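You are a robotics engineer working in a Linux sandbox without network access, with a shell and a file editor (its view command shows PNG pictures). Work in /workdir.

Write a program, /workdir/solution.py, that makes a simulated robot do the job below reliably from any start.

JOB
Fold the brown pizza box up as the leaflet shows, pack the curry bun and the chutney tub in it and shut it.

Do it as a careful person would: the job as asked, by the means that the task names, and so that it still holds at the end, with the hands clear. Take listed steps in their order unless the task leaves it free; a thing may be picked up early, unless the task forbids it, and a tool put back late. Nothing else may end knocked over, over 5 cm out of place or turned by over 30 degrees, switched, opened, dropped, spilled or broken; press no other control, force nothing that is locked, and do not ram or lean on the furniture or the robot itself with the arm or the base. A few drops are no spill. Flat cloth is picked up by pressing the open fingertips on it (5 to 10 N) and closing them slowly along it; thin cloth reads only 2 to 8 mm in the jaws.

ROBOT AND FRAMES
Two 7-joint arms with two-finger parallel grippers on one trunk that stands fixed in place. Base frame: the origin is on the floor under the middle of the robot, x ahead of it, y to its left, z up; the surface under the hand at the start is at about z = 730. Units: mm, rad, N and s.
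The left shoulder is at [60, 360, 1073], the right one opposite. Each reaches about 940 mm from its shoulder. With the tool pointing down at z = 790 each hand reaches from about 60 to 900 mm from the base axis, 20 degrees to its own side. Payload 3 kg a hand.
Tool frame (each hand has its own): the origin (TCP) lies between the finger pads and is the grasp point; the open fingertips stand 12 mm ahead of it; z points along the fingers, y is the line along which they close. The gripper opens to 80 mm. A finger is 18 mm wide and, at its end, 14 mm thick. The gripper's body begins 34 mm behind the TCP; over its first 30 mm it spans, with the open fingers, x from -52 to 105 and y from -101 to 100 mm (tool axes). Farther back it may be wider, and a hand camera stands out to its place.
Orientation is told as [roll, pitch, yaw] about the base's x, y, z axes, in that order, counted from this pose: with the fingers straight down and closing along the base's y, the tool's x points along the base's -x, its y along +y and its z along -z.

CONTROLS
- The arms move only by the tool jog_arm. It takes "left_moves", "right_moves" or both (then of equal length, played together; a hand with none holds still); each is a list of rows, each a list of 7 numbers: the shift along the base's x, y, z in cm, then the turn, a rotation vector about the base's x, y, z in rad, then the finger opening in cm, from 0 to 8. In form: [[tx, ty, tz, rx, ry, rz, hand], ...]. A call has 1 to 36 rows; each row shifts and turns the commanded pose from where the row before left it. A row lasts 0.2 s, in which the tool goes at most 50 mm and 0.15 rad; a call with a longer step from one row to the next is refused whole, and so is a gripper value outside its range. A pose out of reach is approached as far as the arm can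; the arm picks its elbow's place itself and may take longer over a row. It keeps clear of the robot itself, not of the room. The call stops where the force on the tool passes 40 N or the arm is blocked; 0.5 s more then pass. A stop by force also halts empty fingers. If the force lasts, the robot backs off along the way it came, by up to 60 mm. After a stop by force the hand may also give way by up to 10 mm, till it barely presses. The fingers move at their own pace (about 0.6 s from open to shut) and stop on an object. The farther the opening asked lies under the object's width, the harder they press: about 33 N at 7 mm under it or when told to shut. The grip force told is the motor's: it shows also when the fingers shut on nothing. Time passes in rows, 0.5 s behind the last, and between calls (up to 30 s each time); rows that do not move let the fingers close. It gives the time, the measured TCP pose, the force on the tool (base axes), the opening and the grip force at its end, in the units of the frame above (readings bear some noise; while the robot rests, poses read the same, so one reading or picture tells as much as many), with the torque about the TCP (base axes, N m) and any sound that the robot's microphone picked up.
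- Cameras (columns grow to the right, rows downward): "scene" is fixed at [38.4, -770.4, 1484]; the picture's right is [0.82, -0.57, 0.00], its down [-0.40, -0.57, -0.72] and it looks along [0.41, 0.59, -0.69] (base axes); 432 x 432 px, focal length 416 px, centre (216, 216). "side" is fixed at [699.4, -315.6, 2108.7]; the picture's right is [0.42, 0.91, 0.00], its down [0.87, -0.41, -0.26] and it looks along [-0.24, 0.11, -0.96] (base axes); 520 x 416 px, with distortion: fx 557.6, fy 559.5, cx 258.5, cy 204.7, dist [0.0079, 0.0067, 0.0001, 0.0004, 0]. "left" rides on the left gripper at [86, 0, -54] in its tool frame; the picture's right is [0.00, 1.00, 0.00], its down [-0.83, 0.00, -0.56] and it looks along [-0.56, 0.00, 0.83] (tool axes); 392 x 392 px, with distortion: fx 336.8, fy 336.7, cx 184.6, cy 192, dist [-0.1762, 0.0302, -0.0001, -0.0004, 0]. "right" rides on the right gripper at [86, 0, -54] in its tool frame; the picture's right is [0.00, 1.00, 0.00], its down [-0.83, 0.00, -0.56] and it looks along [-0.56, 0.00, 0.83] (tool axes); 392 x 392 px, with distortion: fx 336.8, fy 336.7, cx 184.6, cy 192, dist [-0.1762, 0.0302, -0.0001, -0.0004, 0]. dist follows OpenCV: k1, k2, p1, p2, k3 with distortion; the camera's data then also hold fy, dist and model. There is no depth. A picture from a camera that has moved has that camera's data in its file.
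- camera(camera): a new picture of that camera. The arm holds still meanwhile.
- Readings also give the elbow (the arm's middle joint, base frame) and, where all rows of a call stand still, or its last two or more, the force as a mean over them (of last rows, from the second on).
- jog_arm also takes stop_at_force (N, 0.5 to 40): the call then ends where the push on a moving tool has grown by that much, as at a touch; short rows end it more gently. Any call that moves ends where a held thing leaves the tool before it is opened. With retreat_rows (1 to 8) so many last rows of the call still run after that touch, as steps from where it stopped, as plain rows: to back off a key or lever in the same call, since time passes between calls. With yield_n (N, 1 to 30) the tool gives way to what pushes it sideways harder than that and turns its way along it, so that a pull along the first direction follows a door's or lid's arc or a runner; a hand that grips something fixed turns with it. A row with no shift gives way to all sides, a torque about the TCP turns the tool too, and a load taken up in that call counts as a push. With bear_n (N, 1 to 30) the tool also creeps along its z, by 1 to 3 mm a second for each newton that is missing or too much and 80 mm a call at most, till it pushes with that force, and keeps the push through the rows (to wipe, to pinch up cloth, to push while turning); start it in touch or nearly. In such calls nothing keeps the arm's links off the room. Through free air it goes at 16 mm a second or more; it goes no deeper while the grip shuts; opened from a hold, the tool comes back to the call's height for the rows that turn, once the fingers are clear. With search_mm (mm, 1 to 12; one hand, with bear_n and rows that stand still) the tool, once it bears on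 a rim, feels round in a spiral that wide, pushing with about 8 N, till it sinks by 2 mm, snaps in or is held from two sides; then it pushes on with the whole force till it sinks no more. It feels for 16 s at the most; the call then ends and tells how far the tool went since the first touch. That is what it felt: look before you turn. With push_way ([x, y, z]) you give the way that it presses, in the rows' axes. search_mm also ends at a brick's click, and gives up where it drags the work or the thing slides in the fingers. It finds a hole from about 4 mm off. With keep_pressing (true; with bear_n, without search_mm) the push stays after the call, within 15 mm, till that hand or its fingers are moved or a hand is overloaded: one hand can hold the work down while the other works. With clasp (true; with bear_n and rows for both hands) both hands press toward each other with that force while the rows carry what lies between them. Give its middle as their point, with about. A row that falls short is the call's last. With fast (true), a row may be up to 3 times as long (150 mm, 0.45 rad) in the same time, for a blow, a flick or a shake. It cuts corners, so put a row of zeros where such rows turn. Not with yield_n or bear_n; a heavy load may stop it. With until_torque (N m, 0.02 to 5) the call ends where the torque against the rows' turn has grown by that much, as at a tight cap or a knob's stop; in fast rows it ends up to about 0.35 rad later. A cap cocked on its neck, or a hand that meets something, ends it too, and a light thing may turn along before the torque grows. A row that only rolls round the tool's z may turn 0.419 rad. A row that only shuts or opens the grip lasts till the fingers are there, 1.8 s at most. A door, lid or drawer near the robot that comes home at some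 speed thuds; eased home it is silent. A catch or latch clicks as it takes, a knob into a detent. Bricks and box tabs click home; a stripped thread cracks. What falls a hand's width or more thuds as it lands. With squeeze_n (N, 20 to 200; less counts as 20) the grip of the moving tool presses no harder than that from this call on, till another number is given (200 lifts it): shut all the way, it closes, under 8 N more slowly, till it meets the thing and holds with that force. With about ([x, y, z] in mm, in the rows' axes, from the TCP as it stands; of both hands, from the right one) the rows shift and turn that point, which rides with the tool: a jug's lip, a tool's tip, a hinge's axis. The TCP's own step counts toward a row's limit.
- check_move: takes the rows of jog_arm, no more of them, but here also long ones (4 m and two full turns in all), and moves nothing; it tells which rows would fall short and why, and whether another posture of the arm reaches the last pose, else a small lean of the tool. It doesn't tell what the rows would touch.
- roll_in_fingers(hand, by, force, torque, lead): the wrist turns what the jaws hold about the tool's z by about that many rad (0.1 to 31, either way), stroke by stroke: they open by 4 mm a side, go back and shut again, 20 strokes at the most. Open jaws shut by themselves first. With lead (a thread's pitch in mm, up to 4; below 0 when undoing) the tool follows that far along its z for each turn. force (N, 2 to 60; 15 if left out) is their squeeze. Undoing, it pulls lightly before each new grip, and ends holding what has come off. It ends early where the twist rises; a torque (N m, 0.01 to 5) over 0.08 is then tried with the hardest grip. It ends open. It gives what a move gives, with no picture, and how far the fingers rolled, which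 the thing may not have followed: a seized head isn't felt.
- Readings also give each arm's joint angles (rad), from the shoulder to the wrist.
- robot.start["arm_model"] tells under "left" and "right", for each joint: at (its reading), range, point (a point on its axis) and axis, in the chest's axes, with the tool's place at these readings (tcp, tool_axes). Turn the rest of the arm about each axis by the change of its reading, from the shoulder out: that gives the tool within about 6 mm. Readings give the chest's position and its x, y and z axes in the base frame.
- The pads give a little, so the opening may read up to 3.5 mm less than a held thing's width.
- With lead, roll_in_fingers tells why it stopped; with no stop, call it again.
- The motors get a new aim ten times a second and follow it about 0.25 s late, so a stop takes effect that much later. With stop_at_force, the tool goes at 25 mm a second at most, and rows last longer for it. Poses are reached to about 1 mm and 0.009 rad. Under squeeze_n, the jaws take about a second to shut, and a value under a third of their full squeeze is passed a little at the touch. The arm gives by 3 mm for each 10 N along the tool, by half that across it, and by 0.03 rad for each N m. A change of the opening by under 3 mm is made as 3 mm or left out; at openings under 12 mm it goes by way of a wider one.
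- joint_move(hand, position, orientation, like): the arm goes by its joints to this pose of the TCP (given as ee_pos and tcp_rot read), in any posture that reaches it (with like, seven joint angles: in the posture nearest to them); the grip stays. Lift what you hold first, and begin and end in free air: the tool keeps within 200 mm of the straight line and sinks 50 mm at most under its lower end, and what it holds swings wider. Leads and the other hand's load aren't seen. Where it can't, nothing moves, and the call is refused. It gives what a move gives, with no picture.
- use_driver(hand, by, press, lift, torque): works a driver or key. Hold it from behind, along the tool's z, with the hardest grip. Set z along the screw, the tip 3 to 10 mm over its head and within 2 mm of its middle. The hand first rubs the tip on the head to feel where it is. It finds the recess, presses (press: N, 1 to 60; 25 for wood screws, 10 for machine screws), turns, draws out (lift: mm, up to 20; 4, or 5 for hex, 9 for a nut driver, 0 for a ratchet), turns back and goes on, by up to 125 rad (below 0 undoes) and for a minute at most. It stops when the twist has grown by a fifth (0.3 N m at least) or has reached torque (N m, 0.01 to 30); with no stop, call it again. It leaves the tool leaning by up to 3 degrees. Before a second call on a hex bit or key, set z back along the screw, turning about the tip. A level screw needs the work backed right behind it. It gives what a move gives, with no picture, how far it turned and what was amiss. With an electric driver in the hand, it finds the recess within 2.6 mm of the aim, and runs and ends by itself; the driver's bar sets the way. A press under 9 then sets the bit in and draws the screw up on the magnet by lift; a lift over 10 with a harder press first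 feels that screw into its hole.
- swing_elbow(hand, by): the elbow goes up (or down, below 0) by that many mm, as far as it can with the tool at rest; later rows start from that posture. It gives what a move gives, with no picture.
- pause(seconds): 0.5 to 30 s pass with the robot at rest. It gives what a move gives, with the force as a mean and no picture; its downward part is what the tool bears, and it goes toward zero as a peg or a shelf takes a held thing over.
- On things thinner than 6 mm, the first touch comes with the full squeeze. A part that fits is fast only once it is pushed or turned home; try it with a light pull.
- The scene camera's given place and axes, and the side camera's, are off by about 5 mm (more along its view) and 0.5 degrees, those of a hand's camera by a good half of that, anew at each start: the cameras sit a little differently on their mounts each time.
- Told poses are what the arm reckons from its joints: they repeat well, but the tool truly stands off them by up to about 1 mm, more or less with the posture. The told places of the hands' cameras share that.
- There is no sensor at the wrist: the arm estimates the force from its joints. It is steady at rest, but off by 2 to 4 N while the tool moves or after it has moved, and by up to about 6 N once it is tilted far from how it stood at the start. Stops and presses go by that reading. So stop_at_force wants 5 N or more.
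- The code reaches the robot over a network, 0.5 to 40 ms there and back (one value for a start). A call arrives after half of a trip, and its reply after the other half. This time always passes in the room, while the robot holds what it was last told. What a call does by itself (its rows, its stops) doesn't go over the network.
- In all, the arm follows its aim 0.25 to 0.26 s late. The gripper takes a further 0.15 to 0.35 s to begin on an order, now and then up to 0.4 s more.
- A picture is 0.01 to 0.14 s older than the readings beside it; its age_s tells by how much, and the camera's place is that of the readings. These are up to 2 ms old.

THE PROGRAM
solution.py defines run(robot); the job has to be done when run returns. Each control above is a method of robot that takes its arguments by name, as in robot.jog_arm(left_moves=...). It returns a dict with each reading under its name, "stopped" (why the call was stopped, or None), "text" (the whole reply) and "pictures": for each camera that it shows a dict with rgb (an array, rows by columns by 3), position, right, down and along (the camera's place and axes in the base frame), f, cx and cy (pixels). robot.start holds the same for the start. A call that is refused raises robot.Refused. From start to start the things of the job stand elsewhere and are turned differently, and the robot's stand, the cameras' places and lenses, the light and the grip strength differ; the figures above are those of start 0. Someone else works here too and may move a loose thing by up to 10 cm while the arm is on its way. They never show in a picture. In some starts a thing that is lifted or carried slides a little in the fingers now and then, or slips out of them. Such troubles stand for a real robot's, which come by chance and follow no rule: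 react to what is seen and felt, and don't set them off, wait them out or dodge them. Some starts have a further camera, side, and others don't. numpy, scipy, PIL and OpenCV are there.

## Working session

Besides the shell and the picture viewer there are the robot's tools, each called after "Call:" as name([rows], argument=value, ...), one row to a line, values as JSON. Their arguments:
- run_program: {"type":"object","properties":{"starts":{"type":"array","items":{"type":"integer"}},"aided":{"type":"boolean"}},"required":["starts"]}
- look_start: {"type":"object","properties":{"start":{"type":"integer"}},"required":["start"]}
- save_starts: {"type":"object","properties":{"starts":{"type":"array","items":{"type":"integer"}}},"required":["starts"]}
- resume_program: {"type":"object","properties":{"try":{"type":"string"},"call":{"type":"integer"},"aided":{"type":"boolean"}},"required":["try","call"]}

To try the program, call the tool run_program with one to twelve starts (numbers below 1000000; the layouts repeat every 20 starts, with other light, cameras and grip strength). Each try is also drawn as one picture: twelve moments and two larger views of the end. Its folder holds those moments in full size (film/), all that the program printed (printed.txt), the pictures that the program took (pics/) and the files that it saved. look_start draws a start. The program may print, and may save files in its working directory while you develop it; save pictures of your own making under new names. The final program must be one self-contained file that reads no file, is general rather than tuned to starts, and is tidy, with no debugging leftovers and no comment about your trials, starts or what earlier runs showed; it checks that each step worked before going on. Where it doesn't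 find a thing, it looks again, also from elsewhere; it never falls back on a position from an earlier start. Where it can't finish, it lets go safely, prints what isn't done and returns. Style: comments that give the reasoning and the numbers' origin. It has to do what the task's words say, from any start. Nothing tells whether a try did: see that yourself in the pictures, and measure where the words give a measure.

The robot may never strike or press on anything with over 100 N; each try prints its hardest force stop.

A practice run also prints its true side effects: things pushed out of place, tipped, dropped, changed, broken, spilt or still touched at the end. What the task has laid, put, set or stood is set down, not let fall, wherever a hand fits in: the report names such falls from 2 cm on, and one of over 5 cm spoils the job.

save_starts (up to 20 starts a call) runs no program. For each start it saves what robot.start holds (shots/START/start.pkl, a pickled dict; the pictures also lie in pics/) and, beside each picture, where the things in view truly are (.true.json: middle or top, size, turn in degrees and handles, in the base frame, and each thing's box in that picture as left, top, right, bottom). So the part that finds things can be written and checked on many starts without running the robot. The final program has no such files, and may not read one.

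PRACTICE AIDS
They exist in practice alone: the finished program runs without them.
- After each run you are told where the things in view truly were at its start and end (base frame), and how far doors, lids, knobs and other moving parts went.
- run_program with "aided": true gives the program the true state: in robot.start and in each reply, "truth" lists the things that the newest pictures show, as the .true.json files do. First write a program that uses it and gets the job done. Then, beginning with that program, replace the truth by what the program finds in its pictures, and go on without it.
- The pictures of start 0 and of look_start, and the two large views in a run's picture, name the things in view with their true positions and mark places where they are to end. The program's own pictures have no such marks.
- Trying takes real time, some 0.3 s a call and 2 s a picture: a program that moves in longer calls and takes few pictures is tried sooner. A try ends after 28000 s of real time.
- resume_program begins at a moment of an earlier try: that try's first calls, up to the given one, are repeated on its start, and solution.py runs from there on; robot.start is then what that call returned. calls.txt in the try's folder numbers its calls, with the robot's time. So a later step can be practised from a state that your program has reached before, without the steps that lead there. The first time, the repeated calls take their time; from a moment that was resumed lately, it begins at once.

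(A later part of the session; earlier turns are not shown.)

Call:
run_program(starts=[21,22,23,25,27,28,29,31,34,37,58,40], aided=true)

```text
start 21: the program ran to its end; ended at 799 s after 425 calls; force stops 0; side effects: none; picture: runs/092_start21/film.png
truly, at the start (base frame, mm): brown pizza box middle [466.0, -11.0, 731.0], turned 147.0 degrees; curry bun middle [594.0, 300.0, 757.0], turned -68.0 degrees; brown pizza box inside top [465.0, -12.0, 733.0], turned 147.0 degrees; chutney tub middle [492.0, 258.0, 756.0], turned -68.0 degrees; serving board middle [557.0, 285.0, 736.0], turned -68.0 degrees; brown pizza box left side middle [557.0, -69.0, 731.0], turned to 0.0 degrees (shut 90.0, open 0.0); brown pizza box back wall middle [405.0, -106.0, 731.0], turned to -0.0 degrees (shut 90.0, open 0.0); brown pizza box left back ear middle [496.0, -164.0, 731.0], turned to 0.0 degrees (shut 90.0, open 0.0); brown pizza box front wall middle [528.0, 84.0, 731.0], turned to -0.0 degrees (shut 90.0, open 0.0); brown pizza box right front ear middle [438.0, 145.0, 731.0], turned to -0.0 degrees (shut 90.0, open 0.0); brown pizza box right side middle [375.0, 48.0, 731.0], turned to 0.0 degrees (shut 90.0, open 0.0); brown pizza box left front ear middle [619.0, 28.0, 731.0], turned to -0.0 degrees (shut 90.0, open 0.0); brown pizza box wall top middle [541.0, 105.0, 731.0], turned to -0.0 degrees (shut 90.0, open 0.0); brown pizza box right back ear middle [314.0, -47.0, 731.0], turned to 0.0 degrees (shut 90.0, open 0.0); pizza box leaflet middle [742.0, -170.0, 863.0], turned -90.0 degrees; brown pizza box inner wall middle [554.0, 126.0, 731.0], turned to 0.0 degrees (shut 90.0, open 0.0)
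truly, at the end (base frame, mm): brown pizza box middle [443.0, -30.0, 731.0], turned -178.0 degrees; curry bun middle [417.0, -37.0, 748.0], turned -178.0 degrees; brown pizza box inside top [443.0, -32.0, 733.0], turned -178.0 degrees; chutney tub middle [484.0, -32.0, 747.0], turned -67.0 degrees; brown pizza box wall top middle [441.0, 59.0, 775.0], turned to 79.5 degrees (shut 90.0, open 0.0); brown pizza box front wall middle [441.0, 62.0, 753.0], turned to 89.4 degrees (shut 90.0, open 0.0); brown pizza box inner wall middle [441.0, 55.0, 755.0], turned to 99.4 degrees (shut 90.0, open 0.0); brown pizza box lid flap middle [441.0, 50.0, 759.0], turned to 87.0 degrees (shut 90.0, open 0.0); brown pizza box back wall middle [446.0, -123.0, 753.0], turned to 87.1 degrees (shut 90.0, open 0.0); brown pizza box right front ear middle [381.0, 57.0, 753.0], turned to 89.5 degrees (shut 90.0, open 0.0); brown pizza box left front ear middle [500.0, 60.0, 753.0], turned to 89.5 degrees (shut 90.0, open 0.0); brown pizza box left back ear middle [508.0, -116.0, 753.0], turned to 90.3 degrees (shut 90.0, open 0.0); serving board middle [557.0, 285.0, 736.0], turned -68.0 degrees; brown pizza box lid middle [443.0, -37.0, 775.0], turned to 92.4 degrees (shut 90.0, open 0.0); brown pizza box right lid wing middle [363.0, -36.0, 759.0], turned to 96.6 degrees (shut 90.0, open 0.0); brown pizza box right side middle [356.0, -32.0, 753.0], turned to 89.0 degrees (shut 90.0, open 0.0)
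truly, parts that move: brown pizza box left side turns from 90 (shut) to 0 (open) degrees: 0 at the start, 0 to 117.9 on the way, 88.5 at the end; brown pizza box back wall turns from 90 (shut) to 0 (open) degrees: -0 at the start, -0.6 to 90.9 on the way, 87.1 at the end; brown pizza box left back ear turns from 90 (shut) to 0 (open) degrees: 0 at the start, 0 to 163.7 on the way, 90.3 at the end; brown pizza box front wall turns from 90 (shut) to 0 (open) degrees: -0 at the start, -0.1 to 94.8 on the way, 89.4 at the end; brown pizza box right front ear turns from 90 (shut) to 0 (open) degrees: -0 at the start, -0 to 123.5 on the way, 89.5 at the end; brown pizza box right side turns from 90 (shut) to 0 (open) degrees: 0 at the start, 0 to 115.6 on the way, 89 at the end; brown pizza box left front ear turns from 90 (shut) to 0 (open) degrees: -0 at the start, -0 to 105.8 on the way, 89.5 at the end; brown pizza box wall top turns from 90 (shut) to 0 (open) degrees: -0 at the start, -0.3 to 97.6 on the way, 79.5 at the end
Could not fold the front wall up: its edge does not come off the table
The box is folded, packed and shut.

start 22: the program ran to its end; ended at 799 s after 430 calls; force stops 0; side effects: none; picture: runs/092_start22/film.png
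truly, at the start (base frame, mm): brown pizza box middle [469.0, -206.0, 731.0], turned -170.0 degrees; curry bun middle [437.0, 183.0, 757.0], turned 121.0 degrees; brown pizza box inside top [469.0, -208.0, 733.0], turned -170.0 degrees; chutney tub middle [532.0, 239.0, 756.0], turned 121.0 degrees; brown pizza box back wall middle [488.0, -318.0, 731.0], turned to -0.0 degrees (shut 90.0, open 0.0); brown pizza box right side middle [362.0, -224.0, 731.0], turned to 0.0 degrees (shut 90.0, open 0.0); brown pizza box right back ear middle [382.0, -335.0, 731.0], turned to 0.0 degrees (shut 90.0, open 0.0); brown pizza box left side middle [576.0, -188.0, 731.0], turned to 0.0 degrees (shut 90.0, open 0.0); brown pizza box left back ear middle [594.0, -299.0, 731.0], turned to 0.0 degrees (shut 90.0, open 0.0); brown pizza box front wall middle [450.0, -94.0, 731.0], turned to -0.0 degrees (shut 90.0, open 0.0); brown pizza box lid middle [506.0, -424.0, 731.0], turned to 0.0 degrees (shut 90.0, open 0.0); brown pizza box right lid wing middle [410.0, -443.0, 731.0], turned to 0.0 degrees (shut 90.0, open 0.0); brown pizza box right front ear middle [343.0, -110.0, 731.0], turned to -0.0 degrees (shut 90.0, open 0.0); brown pizza box wall top middle [446.0, -70.0, 731.0], turned to -0.0 degrees (shut 90.0, open 0.0); brown pizza box left lid wing middle [604.0, -410.0, 731.0], turned to 0.0 degrees (shut 90.0, open 0.0); brown pizza box left front ear middle [556.0, -74.0, 731.0], turned to -0.0 degrees (shut 90.0, open 0.0)
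truly, at the end (base frame, mm): brown pizza box middle [440.0, -70.0, 731.0], turned -180.0 degrees; curry bun middle [416.0, -71.0, 748.0], turned 0.0 degrees; brown pizza box inside top [440.0, -71.0, 733.0], turned -180.0 degrees; chutney tub middle [479.0, -76.0, 747.0], turned 123.0 degrees; brown pizza box wall top middle [439.0, 19.0, 775.0], turned to 80.8 degrees (shut 90.0, open 0.0); serving board middle [472.0, 203.0, 736.0], turned 121.0 degrees; brown pizza box front wall middle [439.0, 22.0, 753.0], turned to 89.4 degrees (shut 90.0, open 0.0); brown pizza box lid flap middle [439.0, 11.0, 761.0], turned to 88.9 degrees (shut 90.0, open 0.0); brown pizza box inner wall middle [439.0, 15.0, 754.0], turned to 98.1 degrees (shut 90.0, open 0.0); brown pizza box back wall middle [440.0, -162.0, 753.0], turned to 88.3 degrees (shut 90.0, open 0.0); brown pizza box left front ear middle [499.0, 19.0, 754.0], turned to 89.5 degrees (shut 90.0, open 0.0); brown pizza box right front ear middle [379.0, 18.0, 754.0], turned to 89.5 degrees (shut 90.0, open 0.0); brown pizza box left back ear middle [503.0, -154.0, 753.0], turned to 96.9 degrees (shut 90.0, open 0.0); brown pizza box lid middle [440.0, -76.0, 776.0], turned to 90.6 degrees (shut 90.0, open 0.0); brown pizza box right lid wing middle [360.0, -73.0, 760.0], turned to 98.5 degrees (shut 90.0, open 0.0); brown pizza box left lid wing middle [522.0, -72.0, 760.0], turned to 90.0 degrees (shut 90.0, open 0.0)
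truly, parts that move: brown pizza box back wall turns from 90 (shut) to 0 (open) degrees: -0 at the start, -0.3 to 90.8 on the way, 88.3 at the end; brown pizza box right side turns from 90 (shut) to 0 (open) degrees: 0 at the start, 0 to 113.7 on the way, 88.6 at the end; brown pizza box right back ear turns from 90 (shut) to 0 (open) degrees: 0 at the start, 0 to 161.9 on the way, 95.7 at the end; brown pizza box left side turns from 90 (shut) to 0 (open) degrees: 0 at the start, 0 to 116.6 on the way, 88.5 at the end; brown pizza box left back ear turns from 90 (shut) to 0 (open) degrees: 0 at the start, 0 to 164.6 on the way, 96.9 at the end; brown pizza box front wall turns from 90 (shut) to 0 (open) degrees: -0 at the start, -0.1 to 96.8 on the way, 89.4 at the end; brown pizza box lid turns from 90 (shut) to 0 (open) degrees: 0 at the start, -1 to 90.6 on the way, 90.6 at the end; brown pizza box right lid wing turns from 90 (shut) to 0 (open) degrees: 0 at the start, 0 to 164.3 on the way, 98.5 at the end
The box is folded, packed and shut.

start 23: the program ran to its end; ended at 283 s after 170 calls; force stops 1, the hardest at 40 N; side effects: none; picture: runs/092_start23/film.png
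truly, at the start (base frame, mm): brown pizza box middle [376.0, -83.0, 731.0], turned 171.0 degrees; curry bun middle [407.0, 176.0, 757.0], turned 140.0 degrees; brown pizza box inside top [376.0, -85.0, 733.0], turned 171.0 degrees; chutney tub middle [478.0, 260.0, 757.0], turned 140.0 degrees; pizza box leaflet middle [676.0, -199.0, 863.0], turned -96.0 degrees; brown pizza box left side middle [483.0, -100.0, 731.0], turned to -0.0 degrees (shut 90.0, open 0.0); brown pizza box left back ear middle [465.0, -211.0, 731.0], turned to 0.0 degrees (shut 90.0, open 0.0); serving board middle [433.0, 206.0, 736.0], turned 140.0 degrees; brown pizza box left front ear middle [501.0, 14.0, 732.0], turned to -0.0 degrees (shut 90.0, open 0.0); brown pizza box left lid wing middle [438.0, -320.0, 731.0], turned to 0.0 degrees (shut 90.0, open 0.0); brown pizza box back wall middle [358.0, -195.0, 731.0], turned to 0.0 degrees (shut 90.0, open 0.0); hand mill leaflet middle [927.0, -370.0, 863.0], turned -90.0 degrees; brown pizza box front wall middle [394.0, 29.0, 732.0], turned to -0.0 degrees (shut 90.0, open 0.0); brown pizza box inner wall middle [401.0, 78.0, 731.0], turned to 0.0 degrees (shut 90.0, open 0.0); teal t-shirt middle [471.0, 590.0, 752.0], its own corners (two of the hem, then the upper outer ends) [[421.0, 567.0, 733.0], [476.0, 596.0, 732.0], [504.0, 528.0, 731.0], [428.0, 705.0, 731.0]], the middle of its top edge [517.0, 625.0, 732.0], 22% lying open; lunch jar leaflet middle [927.0, 70.0, 863.0], turned -90.0 degrees
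truly, at the end (base frame, mm): brown pizza box middle [383.0, -110.0, 732.0], turned -179.0 degrees; curry bun middle [408.0, 176.0, 757.0], turned 140.0 degrees; brown pizza box inside top [383.0, -111.0, 733.0], turned -179.0 degrees; chutney tub middle [479.0, 260.0, 756.0], turned 140.0 degrees; brown pizza box inner wall middle [380.0, 53.0, 732.0], turned to -0.0 degrees (shut 90.0, open 0.0); brown pizza box wall top middle [381.0, 28.0, 732.0], turned to 0.2 degrees (shut 90.0, open 0.0); brown pizza box lid middle [387.0, -331.0, 731.0], turned to 0.1 degrees (shut 90.0, open 0.0); brown pizza box front wall middle [381.0, 4.0, 732.0], turned to 0.0 degrees (shut 90.0, open 0.0); brown pizza box right front ear middle [287.0, 4.0, 752.0], turned to -0.0 degrees (shut 90.0, open 0.0); brown pizza box left front ear middle [477.0, 7.0, 751.0], turned to 0.1 degrees (shut 90.0, open 0.0); brown pizza box right lid wing middle [288.0, -336.0, 732.0], turned to 0.0 degrees (shut 90.0, open 0.0); brown pizza box back wall middle [385.0, -223.0, 732.0], turned to -0.1 degrees (shut 90.0, open 0.0); brown pizza box right back ear middle [292.0, -224.0, 752.0], turned to 0.4 degrees (shut 90.0, open 0.0); brown pizza box left back ear middle [460.0, -201.0, 762.0], turned to 79.9 degrees (shut 90.0, open 0.0); brown pizza box left lid wing middle [486.0, -332.0, 732.0], turned to 0.0 degrees (shut 90.0, open 0.0); brown pizza box lid flap middle [389.0, -435.0, 732.0], turned to 0.0 degrees (shut 90.0, open 0.0)
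truly, parts that move: brown pizza box left side turns from 90 (shut) to 0 (open) degrees: -0 at the start, -0 to 116.6 on the way, 62.7 at the end; brown pizza box left back ear turns from 90 (shut) to 0 (open) degrees: 0 at the start, 0 to 149.3 on the way, 79.9 at the end; brown pizza box left front ear turns from 90 (shut) to 0 (open) degrees: -0 at the start, -0 to 0.1 on the way, 0.1 at the end; brown pizza box left lid wing turns from 90 (shut) to 0 (open) degrees: 0 at the start, 0 to 0 on the way, 0 at the end; brown pizza box back wall turns from 90 (shut) to 0 (open) degrees: 0 at the start, -0.2 to 0.4 on the way, -0.1 at the end; brown pizza box front wall turns from 90 (shut) to 0 (open) degrees: -0 at the start, -0 to 0.1 on the way, 0 at the end; brown pizza box inner wall turns from 90 (shut) to 0 (open) degrees: 0 at the start, -0.1 to 0 on the way, -0 at the end; brown pizza box wall top turns from 90 (shut) to 0 (open) degrees: -0 at the start, -0 to 0.2 on the way, 0.2 at the end
Could not fold the near side up: stopped in row 2 (right hand): the force on the tool passed its limit at 40 N (the readings are from after the stop); the commanded pose is now the measured one
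Could not fold the back ears in: right hand out of reach, approached as far as the arm can: row 5 (row 5: the arm would meet the robot's body; short by 9.0 mm and 0.017 rad)
Could not fold the back ears in: right hand out of reach, approached as far as the arm can: row 5 (row 5: the arm would meet the robot's body; short by 9.0 mm and 0.017 rad)
Could not fold the back ears in: right hand out of reach, approached as far as the arm can: row 5 (row 5: the arm would meet the robot's body; short by 8.0 mm and 0.017 rad)
Not done: fold the back ears in; fold the front ears in; fold the front wall up; lock the inner wall; set the back ears; bring the lid within reach; fold the near wing; fold the far wing; fold the flap; raise back wall and lid; pack the curry bun; pack the chutney tub; shut the box

start 25: the program ran to its end; ended at 546 s after 344 calls; force stops 3, the hardest at 40 N; side effects: none; picture: runs/092_start25/film.png
truly, at the start (base frame, mm): brown pizza box middle [444.0, -151.0, 732.0], turned 162.0 degrees; curry bun middle [394.0, 92.0, 757.0], turned 144.0 degrees; brown pizza box inside top [444.0, -153.0, 733.0], turned 162.0 degrees; chutney tub middle [459.0, 181.0, 757.0], turned 144.0 degrees; pizza box leaflet middle [707.0, -298.0, 863.0], turned -89.0 degrees; brown pizza box left side middle [547.0, -185.0, 732.0], turned to -0.0 degrees (shut 90.0, open 0.0); brown pizza box left back ear middle [512.0, -292.0, 732.0], turned to 0.0 degrees (shut 90.0, open 0.0); brown pizza box back wall middle [409.0, -259.0, 732.0], turned to 0.0 degrees (shut 90.0, open 0.0); brown pizza box left front ear middle [582.0, -75.0, 732.0], turned to -0.0 degrees (shut 90.0, open 0.0); brown pizza box left lid wing middle [469.0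, -395.0, 732.0], turned to 0.0 degrees (shut 90.0, open 0.0); brown pizza box front wall middle [479.0, -43.0, 732.0], turned to -0.0 degrees (shut 90.0, open 0.0); brown pizza box lid middle [376.0, -362.0, 732.0], turned to 0.0 degrees (shut 90.0, open 0.0); brown pizza box wall top middle [487.0, -20.0, 732.0], turned to -0.0 degrees (shut 90.0, open 0.0); brown pizza box inner wall middle [494.0, 4.0, 731.0], turned to -0.0 degrees (shut 90.0, open 0.0); brown pizza box right side middle [341.0, -118.0, 732.0], turned to -0.0 degrees (shut 90.0, open 0.0); brown pizza box right back ear middle [307.0, -225.0, 731.0], turned to 0.0 degrees (shut 90.0, open 0.0)
truly, at the end (base frame, mm): brown pizza box middle [441.0, -208.0, 732.0], turned -179.0 degrees; curry bun middle [376.0, 93.0, 757.0], turned 135.0 degrees; brown pizza box inside top [441.0, -210.0, 733.0], turned -179.0 degrees; chutney tub middle [451.0, 171.0, 756.0], turned 136.0 degrees; brown pizza box wall top middle [440.0, -119.0, 775.0], turned to 85.0 degrees (shut 90.0, open 0.0); brown pizza box front wall middle [440.0, -116.0, 753.0], turned to 89.3 degrees (shut 90.0, open 0.0); brown pizza box inner wall middle [440.0, -123.0, 754.0], turned to 94.0 degrees (shut 90.0, open 0.0); brown pizza box left front ear middle [499.0, -119.0, 753.0], turned to 89.5 degrees (shut 90.0, open 0.0); brown pizza box right front ear middle [380.0, -120.0, 753.0], turned to 89.5 degrees (shut 90.0, open 0.0); brown pizza box left side middle [528.0, -207.0, 753.0], turned to 88.9 degrees (shut 90.0, open 0.0); brown pizza box right side middle [354.0, -209.0, 753.0], turned to 88.9 degrees (shut 90.0, open 0.0); serving board middle [403.0, 120.0, 736.0], turned 136.0 degrees; brown pizza box lid middle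 [444.0, -429.0, 731.0], turned to 0.0 degrees (shut 90.0, open 0.0); brown pizza box left back ear middle [506.0, -303.0, 753.0], turned to 72.6 degrees (shut 90.0, open 0.0); brown pizza box right back ear middle [379.0, -304.0, 753.0], turned to 73.9 degrees (shut 90.0, open 0.0); brown pizza box lid flap middle [445.0, -533.0, 732.0], turned to 0.0 degrees (shut 90.0, open 0.0)
truly, parts that move: brown pizza box left side turns from 90 (shut) to 0 (open) degrees: -0 at the start, -0 to 114 on the way, 88.9 at the end; brown pizza box left back ear turns from 90 (shut) to 0 (open) degrees: 0 at the start, 0 to 151.5 on the way, 72.6 at the end; brown pizza box back wall turns from 90 (shut) to 0 (open) degrees: 0 at the start, -0.3 to 0.5 on the way, -0 at the end; brown pizza box left front ear turns from 90 (shut) to 0 (open) degrees: -0 at the start, -0 to 108.7 on the way, 89.5 at the end; brown pizza box left lid wing turns from 90 (shut) to 0 (open) degrees: 0 at the start, 0 to 0 on the way, 0 at the end; brown pizza box front wall turns from 90 (shut) to 0 (open) degrees: -0 at the start, -0.1 to 97 on the way, 89.3 at the end; brown pizza box lid turns from 90 (shut) to 0 (open) degrees: 0 at the start, -0.5 to 0.1 on the way, 0 at the end; brown pizza box wall top turns from 90 (shut) to 0 (open) degrees: -0 at the start, -0.2 to 97.4 on the way, 85 at the end
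Could not lock the inner wall: stopped in row 1 (left hand): the force on the tool passed its limit at 40 N (the readings are from after the stop); the commanded pose is now the measured one
Could not lock the inner wall: stopped in row 2 (left hand): the force on the tool passed its limit at 40 N (the readings are from after the stop); the commanded pose is now the measured one
Could not lock the inner wall: stopped in row 1 (left hand): the force on the tool passed its limit at 40 N (the readings are from after the stop); the commanded pose is now the measured one
Not done: lock the inner wall; set the back ears; bring the lid within reach; fold the near wing; fold the far wing; fold the flap; raise back wall and lid; pack the curry bun; pack the chutney tub; shut the box

start 27: the program ran to its end; ended at 785 s after 398 calls; force stops 2, the hardest at 50 N; side effects: bun box lid is still touched; picture: runs/092_start27/film.png
truly, at the start (base frame, mm): brown pizza box middle [524.0, -155.0, 731.0], turned 179.0 degrees; curry bun middle [511.0, 248.0, 757.0], turned 77.0 degrees; brown pizza box inside top [524.0, -157.0, 733.0], turned 179.0 degrees; chutney tub middle [618.0, 224.0, 756.0], turned 77.0 degrees; serving board middle [550.0, 239.0, 736.0], turned 77.0 degrees; pizza box leaflet middle [757.0, -209.0, 863.0], turned -93.0 degrees; brown pizza box back wall middle [522.0, -268.0, 731.0], turned to -0.0 degrees (shut 90.0, open 0.0); brown pizza box left back ear middle [630.0, -269.0, 731.0], turned to 0.0 degrees (shut 90.0, open 0.0); brown pizza box left side middle [632.0, -157.0, 731.0], turned to 0.0 degrees (shut 90.0, open 0.0); brown pizza box right back ear middle [414.0, -266.0, 731.0], turned to 0.0 degrees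 (shut 90.0, open 0.0); brown pizza box lid middle [521.0, -376.0, 731.0], turned to 0.0 degrees (shut 90.0, open 0.0); brown pizza box right side middle [416.0, -154.0, 731.0], turned to 0.0 degrees (shut 90.0, open 0.0); brown pizza box left lid wing middle [619.0, -381.0, 731.0], turned to 0.0 degrees (shut 90.0, open 0.0); brown pizza box inner wall middle [526.0, 7.0, 731.0], turned to 0.0 degrees (shut 90.0, open 0.0); brown pizza box right lid wing middle [422.0, -378.0, 731.0], turned to 0.0 degrees (shut 90.0, open 0.0); brown pizza box front wall middle [526.0, -42.0, 731.0], turned to -0.0 degrees (shut 90.0, open 0.0)
truly, at the end (base frame, mm): brown pizza box middle [440.0, -77.0, 731.0], turned -179.0 degrees; curry bun middle [416.0, -82.0, 748.0], turned 2.0 degrees; brown pizza box inside top [440.0, -79.0, 733.0], turned -179.0 degrees; chutney tub middle [477.0, -85.0, 747.0], turned 79.0 degrees; brown pizza box lid middle [442.0, -152.0, 847.0], turned to 55.9 degrees (shut 90.0, open 0.0); brown pizza box wall top middle [438.0, 12.0, 775.0], turned to 81.6 degrees (shut 90.0, open 0.0); brown pizza box right lid wing middle [361.0, -138.0, 842.0], turned to 97.1 degrees (shut 90.0, open 0.0); brown pizza box left lid wing middle [524.0, -134.0, 842.0], turned to 86.7 degrees (shut 90.0, open 0.0); brown pizza box back wall middle [442.0, -179.0, 750.0], turned to 59.9 degrees (shut 90.0, open 0.0); brown pizza box front wall middle [438.0, 15.0, 753.0], turned to 89.4 degrees (shut 90.0, open 0.0); brown pizza box lid flap middle [440.0, -98.0, 928.0], turned to 53.0 degrees (shut 90.0, open 0.0); brown pizza box inner wall middle [438.0, 8.0, 754.0], turned to 97.3 degrees (shut 90.0, open 0.0); brown pizza box left back ear middle [505.0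, -161.0, 753.0], turned to 95.8 degrees (shut 90.0, open 0.0); brown pizza box right back ear middle [380.0, -164.0, 752.0], turned to 96.4 degrees (shut 90.0, open 0.0); brown pizza box left front ear middle [498.0, 13.0, 754.0], turned to 89.5 degrees (shut 90.0, open 0.0); brown pizza box right front ear middle [379.0, 10.0, 752.0], turned to 89.6 degrees (shut 90.0, open 0.0)
truly, parts that move: brown pizza box back wall turns from 90 (shut) to 0 (open) degrees: -0 at the start, -0.3 to 90.9 on the way, 59.9 at the end; brown pizza box left back ear turns from 90 (shut) to 0 (open) degrees: 0 at the start, 0 to 161.6 on the way, 95.8 at the end; brown pizza box left side turns from 90 (shut) to 0 (open) degrees: 0 at the start, 0 to 116.8 on the way, 88.7 at the end; brown pizza box right back ear turns from 90 (shut) to 0 (open) degrees: 0 at the start, 0 to 162.4 on the way, 96.4 at the end; brown pizza box lid turns from 90 (shut) to 0 (open) degrees: 0 at the start, -1 to 85.8 on the way, 55.9 at the end; brown pizza box right side turns from 90 (shut) to 0 (open) degrees: 0 at the start, 0 to 118.4 on the way, 91.3 at the end; brown pizza box left lid wing turns from 90 (shut) to 0 (open) degrees: 0 at the start, 0 to 158.2 on the way, 86.7 at the end; brown pizza box inner wall turns from 90 (shut) to 0 (open) degrees: 0 at the start, -1 to 108.9 on the way, 97.3 at the end
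Could not shut the box: the lid does not stay down
Could not shut the box: stopped in row 16 (right hand): the force on the tool passed its limit at 47 N (the readings are from after the stop); the commanded pose is now the measured one
Could not shut the box: stopped in row 17 (right hand): the force on the tool passed its limit at 50 N (the readings are from after the stop); the commanded pose is now the measured one
Not done: shut the box

start 28: the program ran to its end; ended at 811 s after 443 calls; force stops 0; side effects: none; picture: runs/092_start28/film.png
truly, at the start (base frame, mm): brown pizza box middle [419.0, -156.0, 731.0], turned 172.0 degrees; curry bun middle [442.0, 110.0, 757.0], turned 104.0 degrees; brown pizza box inside top [419.0, -158.0, 733.0], turned 172.0 degrees; chutney tub middle [549.0, 136.0, 756.0], turned 104.0 degrees; pizza box leaflet middle [738.0, -152.0, 863.0], turned -84.0 degrees; serving board middle [481.0, 120.0, 736.0], turned 104.0 degrees; brown pizza box left back ear middle [510.0, -283.0, 731.0], turned to 0.0 degrees (shut 90.0, open 0.0); brown pizza box left side middle [526.0, -172.0, 731.0], turned to -0.0 degrees (shut 90.0, open 0.0); brown pizza box left front ear middle [542.0, -57.0, 732.0], turned to -0.0 degrees (shut 90.0, open 0.0); brown pizza box back wall middle [403.0, -269.0, 731.0], turned to 0.0 degrees (shut 90.0, open 0.0); brown pizza box inner wall middle [442.0, 5.0, 731.0], turned to 0.0 degrees (shut 90.0, open 0.0); brown pizza box left lid wing middle [485.0, -392.0, 731.0], turned to 0.0 degrees (shut 90.0, open 0.0); brown pizza box wall top middle [439.0, -20.0, 731.0], turned to 0.0 degrees (shut 90.0, open 0.0); lunch jar leaflet middle [977.0, 20.0, 863.0],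 turned -90.0 degrees; brown pizza box front wall middle [435.0, -44.0, 731.0], turned to -0.0 degrees (shut 90.0, open 0.0); brown pizza box lid middle [388.0, -375.0, 731.0], turned to 0.0 degrees (shut 90.0, open 0.0)
truly, at the end (base frame, mm): brown pizza box middle [432.0, -94.0, 731.0], turned -180.0 degrees; curry bun middle [408.0, -97.0, 748.0], turned 1.0 degrees; brown pizza box inside top [432.0, -96.0, 733.0], turned -180.0 degrees; chutney tub middle [473.0, -99.0, 747.0], turned 103.0 degrees; serving board middle [481.0, 120.0, 736.0], turned 103.0 degrees; brown pizza box wall top middle [431.0, -6.0, 775.0], turned to 80.8 degrees (shut 90.0, open 0.0); brown pizza box front wall middle [431.0, -2.0, 753.0], turned to 89.4 degrees (shut 90.0, open 0.0); brown pizza box back wall middle [432.0, -187.0, 753.0], turned to 87.0 degrees (shut 90.0, open 0.0); brown pizza box inner wall middle [431.0, -9.0, 754.0], turned to 98.1 degrees (shut 90.0, open 0.0); brown pizza box lid flap middle [431.0, -14.0, 759.0], turned to 86.9 degrees (shut 90.0, open 0.0); brown pizza box right front ear middle [371.0, -6.0, 753.0], turned to 89.5 degrees (shut 90.0, open 0.0); brown pizza box left front ear middle [491.0, -5.0, 753.0], turned to 89.5 degrees (shut 90.0, open 0.0); brown pizza box right back ear middle [370.0, -183.0, 753.0], turned to 89.3 degrees (shut 90.0, open 0.0); brown pizza box left back ear middle [495.0, -182.0, 753.0], turned to 89.5 degrees (shut 90.0, open 0.0); brown pizza box lid middle [432.0, -101.0, 775.0], turned to 92.4 degrees (shut 90.0, open 0.0); brown pizza box right lid wing middle [351.0, -99.0, 759.0], turned to 95.2 degrees (shut 90.0, open 0.0)
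truly, parts that move: brown pizza box left back ear turns from 90 (shut) to 0 (open) degrees: 0 at the start, 0 to 163.3 on the way, 89.5 at the end; brown pizza box left side turns from 90 (shut) to 0 (open) degrees: -0 at the start, -0 to 118 on the way, 88.5 at the end; brown pizza box left front ear turns from 90 (shut) to 0 (open) degrees: -0 at the start, -0 to 106.9 on the way, 89.5 at the end; brown pizza box back wall turns from 90 (shut) to 0 (open) degrees: 0 at the start, -0.3 to 90.8 on the way, 87 at the end; brown pizza box inner wall turns from 90 (shut) to 0 (open) degrees: 0 at the start, -1.9 to 108.3 on the way, 98.1 at the end; brown pizza box left lid wing turns from 90 (shut) to 0 (open) degrees: 0 at the start, 0 to 158.8 on the way, 90.1 at the end; brown pizza box wall top turns from 90 (shut) to 0 (open) degrees: 0 at the start, 0 to 97.5 on the way, 80.8 at the end; brown pizza box front wall turns from 90 (shut) to 0 (open) degrees: -0 at the start, -0.1 to 95.9 on the way, 89.4 at the end
Could not fold the front wall up: its edge does not come off the table
The box is folded, packed and shut.

start 29: the program ran to its end; ended at 780 s after 425 calls; force stops 0; side effects: none; picture: runs/092_start29/film.png
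truly, at the start (base frame, mm): brown pizza box middle [463.0, -157.0, 731.0], turned 177.0 degrees; curry bun middle [523.0, 164.0, 757.0], turned -74.0 degrees; brown pizza box inside top [463.0, -158.0, 733.0], turned 177.0 degrees; chutney tub middle [418.0, 134.0, 756.0], turned -74.0 degrees; pizza box leaflet middle [732.0, -244.0, 863.0], turned -98.0 degrees; brown pizza box left lid wing middle [550.0, -386.0, 731.0], turned to 0.0 degrees (shut 90.0, open 0.0); brown pizza box left back ear middle [565.0, -275.0, 731.0], turned to 0.0 degrees (shut 90.0, open 0.0); brown pizza box lid middle [452.0, -378.0, 731.0], turned to 0.0 degrees (shut 90.0, open 0.0); brown pizza box back wall middle [457.0, -270.0, 731.0], turned to -0.0 degrees (shut 90.0, open 0.0); serving board middle [485.0, 153.0, 736.0], turned -74.0 degrees; brown pizza box left side middle [571.0, -162.0, 731.0], turned to 0.0 degrees (shut 90.0, open 0.0); brown pizza box lid flap middle [446.0, -481.0, 731.0], turned to 0.0 degrees (shut 90.0, open 0.0); brown pizza box right lid wing middle [353.0, -375.0, 731.0], turned to 0.0 degrees (shut 90.0, open 0.0); brown pizza box right back ear middle [350.0, -264.0, 731.0], turned to 0.0 degrees (shut 90.0, open 0.0); brown pizza box inner wall middle [472.0, 6.0, 731.0], turned to 0.0 degrees (shut 90.0, open 0.0); brown pizza box wall top middle [470.0, -19.0, 731.0], turned to 0.0 degrees (shut 90.0, open 0.0)
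truly, at the end (base frame, mm): brown pizza box middle [443.0, -72.0, 731.0], turned -179.0 degrees; curry bun middle [420.0, -75.0, 748.0], turned -179.0 degrees; brown pizza box inside top [443.0, -74.0, 733.0], turned -179.0 degrees; chutney tub middle [483.0, -78.0, 747.0], turned -74.0 degrees; serving board middle [485.0, 153.0, 736.0], turned -74.0 degrees; brown pizza box wall top middle [441.0, 16.0, 775.0], turned to 79.8 degrees (shut 90.0, open 0.0); brown pizza box front wall middle [441.0, 19.0, 753.0], turned to 89.4 degrees (shut 90.0, open 0.0); brown pizza box inner wall middle [441.0, 12.0, 755.0], turned to 99.1 degrees (shut 90.0, open 0.0); brown pizza box back wall middle [444.0, -165.0, 753.0], turned to 88.4 degrees (shut 90.0, open 0.0); brown pizza box lid flap middle [441.0, 8.0, 758.0], turned to 88.5 degrees (shut 90.0, open 0.0); brown pizza box left front ear middle [501.0, 17.0, 753.0], turned to 89.5 degrees (shut 90.0, open 0.0); brown pizza box right front ear middle [381.0, 15.0, 753.0], turned to 89.5 degrees (shut 90.0, open 0.0); brown pizza box right back ear middle [381.0, -159.0, 753.0], turned to 96.4 degrees (shut 90.0, open 0.0); brown pizza box left back ear middle [507.0, -157.0, 753.0], turned to 97.2 degrees (shut 90.0, open 0.0); brown pizza box lid middle [443.0, -79.0, 775.0], turned to 91.2 degrees (shut 90.0, open 0.0); brown pizza box right lid wing middle [363.0, -77.0, 759.0], turned to 97.1 degrees (shut 90.0, open 0.0)
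truly, parts that move: brown pizza box left lid wing turns from 90 (shut) to 0 (open) degrees: 0 at the start, 0 to 157.9 on the way, 89.9 at the end; brown pizza box left back ear turns from 90 (shut) to 0 (open) degrees: 0 at the start, 0 to 164.7 on the way, 97.2 at the end; brown pizza box lid turns from 90 (shut) to 0 (open) degrees: 0 at the start, -0.9 to 91.2 on the way, 91.2 at the end; brown pizza box back wall turns from 90 (shut) to 0 (open) degrees: -0 at the start, -0.3 to 90.8 on the way, 88.4 at the end; brown pizza box left side turns from 90 (shut) to 0 (open) degrees: 0 at the start, 0 to 116.8 on the way, 88.5 at the end; brown pizza box lid flap turns from 90 (shut) to 0 (open) degrees: 0 at the start, 0 to 137.8 on the way, 88.5 at the end; brown pizza box right lid wing turns from 90 (shut) to 0 (open) degrees: 0 at the start, 0 to 162 on the way, 97.1 at the end; brown pizza box right back ear turns from 90 (shut) to 0 (open) degrees: 0 at the start, 0 to 162.6 on the way, 96.4 at the end
Could not fold the front wall up: its edge does not come off the table
The box is folded, packed and shut.

start 31: the program ran to its end; ended at 469 s after 275 calls; force stops 0; side effects: none; picture: runs/092_start31/film.png
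truly, at the start (base frame, mm): brown pizza box middle [431.0, -168.0, 731.0], turned -168.0 degrees; curry bun middle [510.0, 194.0, 757.0], turned -77.0 degrees; brown pizza box inside top [431.0, -170.0, 733.0], turned -168.0 degrees; chutney tub middle [403.0, 170.0, 756.0], turned -77.0 degrees; pizza box leaflet middle [684.0, -182.0, 863.0], turned -84.0 degrees; serving board middle [471.0, 185.0, 736.0], turned -77.0 degrees; brown pizza box left back ear middle [560.0, -255.0, 731.0], turned to 0.0 degrees (shut 90.0, open 0.0); brown pizza box left lid wing middle [575.0, -366.0, 731.0], turned to 0.0 degrees (shut 90.0, open 0.0); brown pizza box left side middle [537.0, -145.0, 731.0], turned to 0.0 degrees (shut 90.0, open 0.0); brown pizza box back wall middle [455.0, -279.0, 731.0], turned to -0.0 degrees (shut 90.0, open 0.0); brown pizza box lid middle [478.0, -384.0, 731.0], turned to 0.0 degrees (shut 90.0, open 0.0); brown pizza box left front ear middle [512.0, -32.0, 731.0], turned to -0.0 degrees (shut 90.0, open 0.0); hand mill leaflet middle [927.0, -370.0, 863.0], turned -90.0 degrees; brown pizza box lid flap middle [499.0, -485.0, 731.0], turned to 0.0 degrees (shut 90.0, open 0.0); brown pizza box inner wall middle [397.0, -9.0, 731.0], turned to 0.0 degrees (shut 90.0, open 0.0); brown pizza box wall top middle [402.0, -33.0, 731.0], turned to 0.0 degrees (shut 90.0, open 0.0)
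truly, at the end (base frame, mm): brown pizza box middle [400.0, -224.0, 732.0], turned -178.0 degrees; curry bun middle [510.0, 194.0, 757.0], turned -77.0 degrees; brown pizza box inside top [400.0, -225.0, 733.0], turned -178.0 degrees; chutney tub middle [403.0, 170.0, 756.0], turned -77.0 degrees; brown pizza box inner wall middle [396.0, -121.0, 784.0], turned to 38.9 degrees (shut 90.0, open 0.0); brown pizza box wall top middle [396.0, -104.0, 767.0], turned to 52.9 degrees (shut 90.0, open 0.0); brown pizza box right back ear middle [330.0, -321.0, 760.0], turned to 73.4 degrees (shut 90.0, open 0.0); brown pizza box front wall middle [396.0, -118.0, 748.0], turned to 48.7 degrees (shut 90.0, open 0.0); brown pizza box left front ear middle [465.0, -125.0, 760.0], turned to 71.5 degrees (shut 90.0, open 0.0); brown pizza box right front ear middle [327.0, -130.0, 761.0], turned to 73.9 degrees (shut 90.0, open 0.0); brown pizza box back wall middle [403.0, -337.0, 732.0], turned to -0.0 degrees (shut 90.0, open 0.0); brown pizza box left back ear middle [474.0, -317.0, 759.0], turned to 71.6 degrees (shut 90.0, open 0.0); brown pizza box right side middle [305.0, -227.0, 752.0], turned to 69.0 degrees (shut 90.0, open 0.0); brown pizza box lid middle [407.0, -445.0, 731.0], turned to 0.0 degrees (shut 90.0, open 0.0); brown pizza box left side middle [493.0, -221.0, 752.0], turned to 71.2 degrees (shut 90.0, open 0.0); brown pizza box right lid wing middle [308.0, -451.0, 732.0], turned to 0.0 degrees (shut 90.0, open 0.0)
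truly, parts that move: brown pizza box left back ear turns from 90 (shut) to 0 (open) degrees: 0 at the start, 0 to 148.6 on the way, 71.6 at the end; brown pizza box left lid wing turns from 90 (shut) to 0 (open) degrees: 0 at the start, 0 to 0 on the way, 0 at the end; brown pizza box left side turns from 90 (shut) to 0 (open) degrees: 0 at the start, 0 to 116.5 on the way, 71.2 at the end; brown pizza box back wall turns from 90 (shut) to 0 (open) degrees: -0 at the start, -0.2 to 0.5 on the way, -0 at the end; brown pizza box lid turns from 90 (shut) to 0 (open) degrees: 0 at the start, -0.6 to 0.1 on the way, 0 at the end; brown pizza box left front ear turns from 90 (shut) to 0 (open) degrees: -0 at the start, -0 to 111.2 on the way, 71.5 at the end; brown pizza box lid flap turns from 90 (shut) to 0 (open) degrees: 0 at the start, 0 to 0 on the way, 0 at the end; brown pizza box inner wall turns from 90 (shut) to 0 (open) degrees: 0 at the start, -1.8 to 79 on the way, 38.9 at the end
Could not lock the inner wall: right hand out of reach, approached as far as the arm can: row 6 (row 6: the arm would meet the robot's body; short by 10.0 mm and 0.0 rad)
A hand could not draw back: stopped in row 1 (right hand): the arm was blocked (arm near the robot's body); the commanded pose is now the measured one
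Could not lock the inner wall: right hand out of reach, approached as far as the arm can: row 6 (row 6: the arm would meet the robot's body; short by 5.0 mm and 0.0 rad)
Could not lock the inner wall: the two walls do not come together
Not done: lock the inner wall; set the back ears; bring the lid within reach; fold the near wing; fold the far wing; fold the flap; raise back wall and lid; pack the curry bun; pack the chutney tub; shut the box

start 34: the program ran to its end; ended at 747 s after 393 calls; force stops 0; side effects: none; picture: runs/092_start34/film.png
truly, at the start (base frame, mm): brown pizza box middle [469.0, -190.0, 732.0], turned -165.0 degrees; curry bun middle [456.0, 122.0, 757.0], turned 43.0 degrees; brown pizza box inside top [469.0, -191.0, 733.0], turned -165.0 degrees; chutney tub middle [532.0, 42.0, 757.0], turned 43.0 degrees; brown pizza box back wall middle [498.0, -299.0, 732.0], turned to 0.0 degrees (shut 90.0, open 0.0); brown pizza box left back ear middle [602.0, -270.0, 731.0], turned to 0.0 degrees (shut 90.0, open 0.0); brown pizza box lid middle [527.0, -403.0, 732.0], turned to 0.0 degrees (shut 90.0, open 0.0); brown pizza box left lid wing middle [623.0, -380.0, 731.0], turned to 0.0 degrees (shut 90.0, open 0.0); pizza box leaflet middle [748.0, -197.0, 863.0], turned -91.0 degrees; brown pizza box right back ear middle [394.0, -327.0, 732.0], turned to 0.0 degrees (shut 90.0, open 0.0); brown pizza box left side middle [573.0, -161.0, 732.0], turned to 0.0 degrees (shut 90.0, open 0.0); brown pizza box right lid wing middle [433.0, -432.0, 732.0], turned to 0.0 degrees (shut 90.0, open 0.0); serving board middle [484.0, 93.0, 736.0], turned 43.0 degrees; brown pizza box lid flap middle [554.0, -503.0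, 732.0], turned to 0.0 degrees (shut 90.0, open 0.0); brown pizza box right side middle [364.0, -218.0, 732.0], turned to -0.0 degrees (shut 90.0, open 0.0); brown pizza box front wall middle [439.0, -81.0, 732.0], turned to -0.0 degrees (shut 90.0, open 0.0)
truly, at the end (base frame, mm): brown pizza box middle [385.0, -125.0, 731.0], turned -179.0 degrees; curry bun middle [361.0, -130.0, 748.0], turned 2.0 degrees; brown pizza box inside top [385.0, -127.0, 733.0], turned -179.0 degrees; chutney tub middle [425.0, -131.0, 747.0], turned 48.0 degrees; brown pizza box wall top middle [383.0, -36.0, 775.0], turned to 80.7 degrees (shut 90.0, open 0.0); brown pizza box front wall middle [383.0, -33.0, 753.0], turned to 89.4 degrees (shut 90.0, open 0.0); brown pizza box inner wall middle [383.0, -40.0, 754.0], turned to 98.3 degrees (shut 90.0, open 0.0); brown pizza box back wall middle [386.0, -218.0, 753.0], turned to 87.4 degrees (shut 90.0, open 0.0); brown pizza box lid flap middle [383.0, -45.0, 759.0], turned to 87.4 degrees (shut 90.0, open 0.0); brown pizza box right front ear middle [324.0, -37.0, 753.0], turned to 89.5 degrees (shut 90.0, open 0.0); brown pizza box left front ear middle [443.0, -36.0, 753.0], turned to 89.5 degrees (shut 90.0, open 0.0); serving board middle [489.0, 94.0, 736.0], turned 47.0 degrees; brown pizza box left back ear middle [449.0, -211.0, 753.0], turned to 91.8 degrees (shut 90.0, open 0.0); brown pizza box right back ear middle [324.0, -213.0, 753.0], turned to 91.6 degrees (shut 90.0, open 0.0); brown pizza box lid middle [385.0, -132.0, 775.0], turned to 92.1 degrees (shut 90.0, open 0.0); brown pizza box left lid wing middle [467.0, -128.0, 759.0], turned to 90.0 degrees (shut 90.0, open 0.0)
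truly, parts that move: brown pizza box back wall turns from 90 (shut) to 0 (open) degrees: 0 at the start, -0.3 to 90.8 on the way, 87.4 at the end; brown pizza box left back ear turns from 90 (shut) to 0 (open) degrees: 0 at the start, 0 to 161.9 on the way, 91.8 at the end; brown pizza box lid turns from 90 (shut) to 0 (open) degrees: 0 at the start, -0.8 to 92.1 on the way, 92.1 at the end; brown pizza box left lid wing turns from 90 (shut) to 0 (open) degrees: 0 at the start, 0 to 159.1 on the way, 90 at the end; brown pizza box right back ear turns from 90 (shut) to 0 (open) degrees: 0 at the start, 0 to 163.8 on the way, 91.6 at the end; brown pizza box left side turns from 90 (shut) to 0 (open) degrees: 0 at the start, 0 to 116.9 on the way, 88.5 at the end; brown pizza box right lid wing turns from 90 (shut) to 0 (open) degrees: 0 at the start, 0 to 160 on the way, 95.9 at the end; brown pizza box lid flap turns from 90 (shut) to 0 (open) degrees: 0 at the start, 0 to 139.4 on the way, 87.4 at the end
The box is folded, packed and shut.

start 37: the program ran to its end; ended at 870 s after 476 calls; force stops 0; side effects: none; picture: runs/092_start37/film.png
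truly, at the start (base frame, mm): brown pizza box middle [453.0, -222.0, 731.0], turned -169.0 degrees; curry bun middle [526.0, 108.0, 757.0], turned 145.0 degrees; brown pizza box inside top [453.0, -223.0, 733.0], turned -169.0 degrees; chutney tub middle [590.0, 198.0, 756.0], turned 145.0 degrees; serving board middle [549.0, 141.0, 736.0], turned 145.0 degrees; pizza box leaflet middle [752.0, -274.0, 863.0], turned -82.0 degrees; brown pizza box left back ear middle [580.0, -312.0, 731.0], turned to 0.0 degrees (shut 90.0, open 0.0); brown pizza box back wall middle [474.0, -333.0, 731.0], turned to -0.0 degrees (shut 90.0, open 0.0); brown pizza box left lid wing middle [592.0, -424.0, 731.0], turned to 0.0 degrees (shut 90.0, open 0.0); brown pizza box left side middle [559.0, -202.0, 731.0], turned to 0.0 degrees (shut 90.0, open 0.0); brown pizza box lid middle [494.0, -439.0, 731.0], turned to 0.0 degrees (shut 90.0, open 0.0); brown pizza box right back ear middle [368.0, -353.0, 731.0], turned to 0.0 degrees (shut 90.0, open 0.0); brown pizza box right lid wing middle [398.0, -460.0, 731.0], turned to 0.0 degrees (shut 90.0, open 0.0); brown pizza box lid flap middle [514.0, -541.0, 731.0], turned to 0.0 degrees (shut 90.0, open 0.0); brown pizza box left front ear middle [537.0, -88.0, 731.0], turned to -0.0 degrees (shut 90.0, open 0.0); brown pizza box inner wall middle [422.0, -62.0, 731.0], turned to 0.0 degrees (shut 90.0, open 0.0)
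truly, at the end (base frame, mm): brown pizza box middle [437.0, -92.0, 731.0], turned -179.0 degrees; curry bun middle [415.0, -96.0, 748.0], turned -179.0 degrees; brown pizza box inside top [437.0, -93.0, 733.0], turned -179.0 degrees; chutney tub middle [479.0, -95.0, 747.0], turned 147.0 degrees; brown pizza box wall top middle [435.0, -3.0, 775.0], turned to 79.6 degrees (shut 90.0, open 0.0); brown pizza box front wall middle [435.0, 0.0, 753.0], turned to 89.4 degrees (shut 90.0, open 0.0); brown pizza box inner wall middle [435.0, -7.0, 755.0], turned to 99.3 degrees (shut 90.0, open 0.0); brown pizza box lid flap middle [435.0, -11.0, 760.0], turned to 87.1 degrees (shut 90.0, open 0.0); brown pizza box back wall middle [439.0, -184.0, 753.0], turned to 87.0 degrees (shut 90.0, open 0.0); brown pizza box left front ear middle [495.0, -2.0, 753.0], turned to 89.5 degrees (shut 90.0, open 0.0); brown pizza box right front ear middle [375.0, -4.0, 753.0], turned to 89.5 degrees (shut 90.0, open 0.0); brown pizza box left back ear middle [501.0, -178.0, 753.0], turned to 89.9 degrees (shut 90.0, open 0.0); serving board middle [549.0, 141.0, 736.0], turned 145.0 degrees; brown pizza box lid middle [437.0, -99.0, 776.0], turned to 92.2 degrees (shut 90.0, open 0.0); brown pizza box right lid wing middle [357.0, -97.0, 759.0], turned to 97.6 degrees (shut 90.0, open 0.0); brown pizza box left lid wing middle [519.0, -94.0, 759.0], turned to 90.2 degrees (shut 90.0, open 0.0)
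truly, parts that move: brown pizza box left back ear turns from 90 (shut) to 0 (open) degrees: 0 at the start, 0 to 163.3 on the way, 89.9 at the end; brown pizza box back wall turns from 90 (shut) to 0 (open) degrees: -0 at the start, -0.4 to 90.9 on the way, 87 at the end; brown pizza box left lid wing turns from 90 (shut) to 0 (open) degrees: 0 at the start, 0 to 159.4 on the way, 90.2 at the end; brown pizza box left side turns from 90 (shut) to 0 (open) degrees: 0 at the start, 0 to 115.1 on the way, 88.5 at the end; brown pizza box lid turns from 90 (shut) to 0 (open) degrees: 0 at the start, -0.7 to 92.2 on the way, 92.2 at the end; brown pizza box right back ear turns from 90 (shut) to 0 (open) degrees: 0 at the start, 0 to 163.9 on the way, 89.5 at the end; brown pizza box right lid wing turns from 90 (shut) to 0 (open) degrees: 0 at the start, 0 to 163.1 on the way, 97.6 at the end; brown pizza box lid flap turns from 90 (shut) to 0 (open) degrees: 0 at the start, 0 to 141 on the way, 87.1 at the end
Could not fold the front wall up: its edge does not come off the table
The box is folded, packed and shut.

start 58: the program ran to its end; ended at 394 s after 223 calls; force stops 1, the hardest at 47 N; side effects: none; picture: runs/092_start58/film.png
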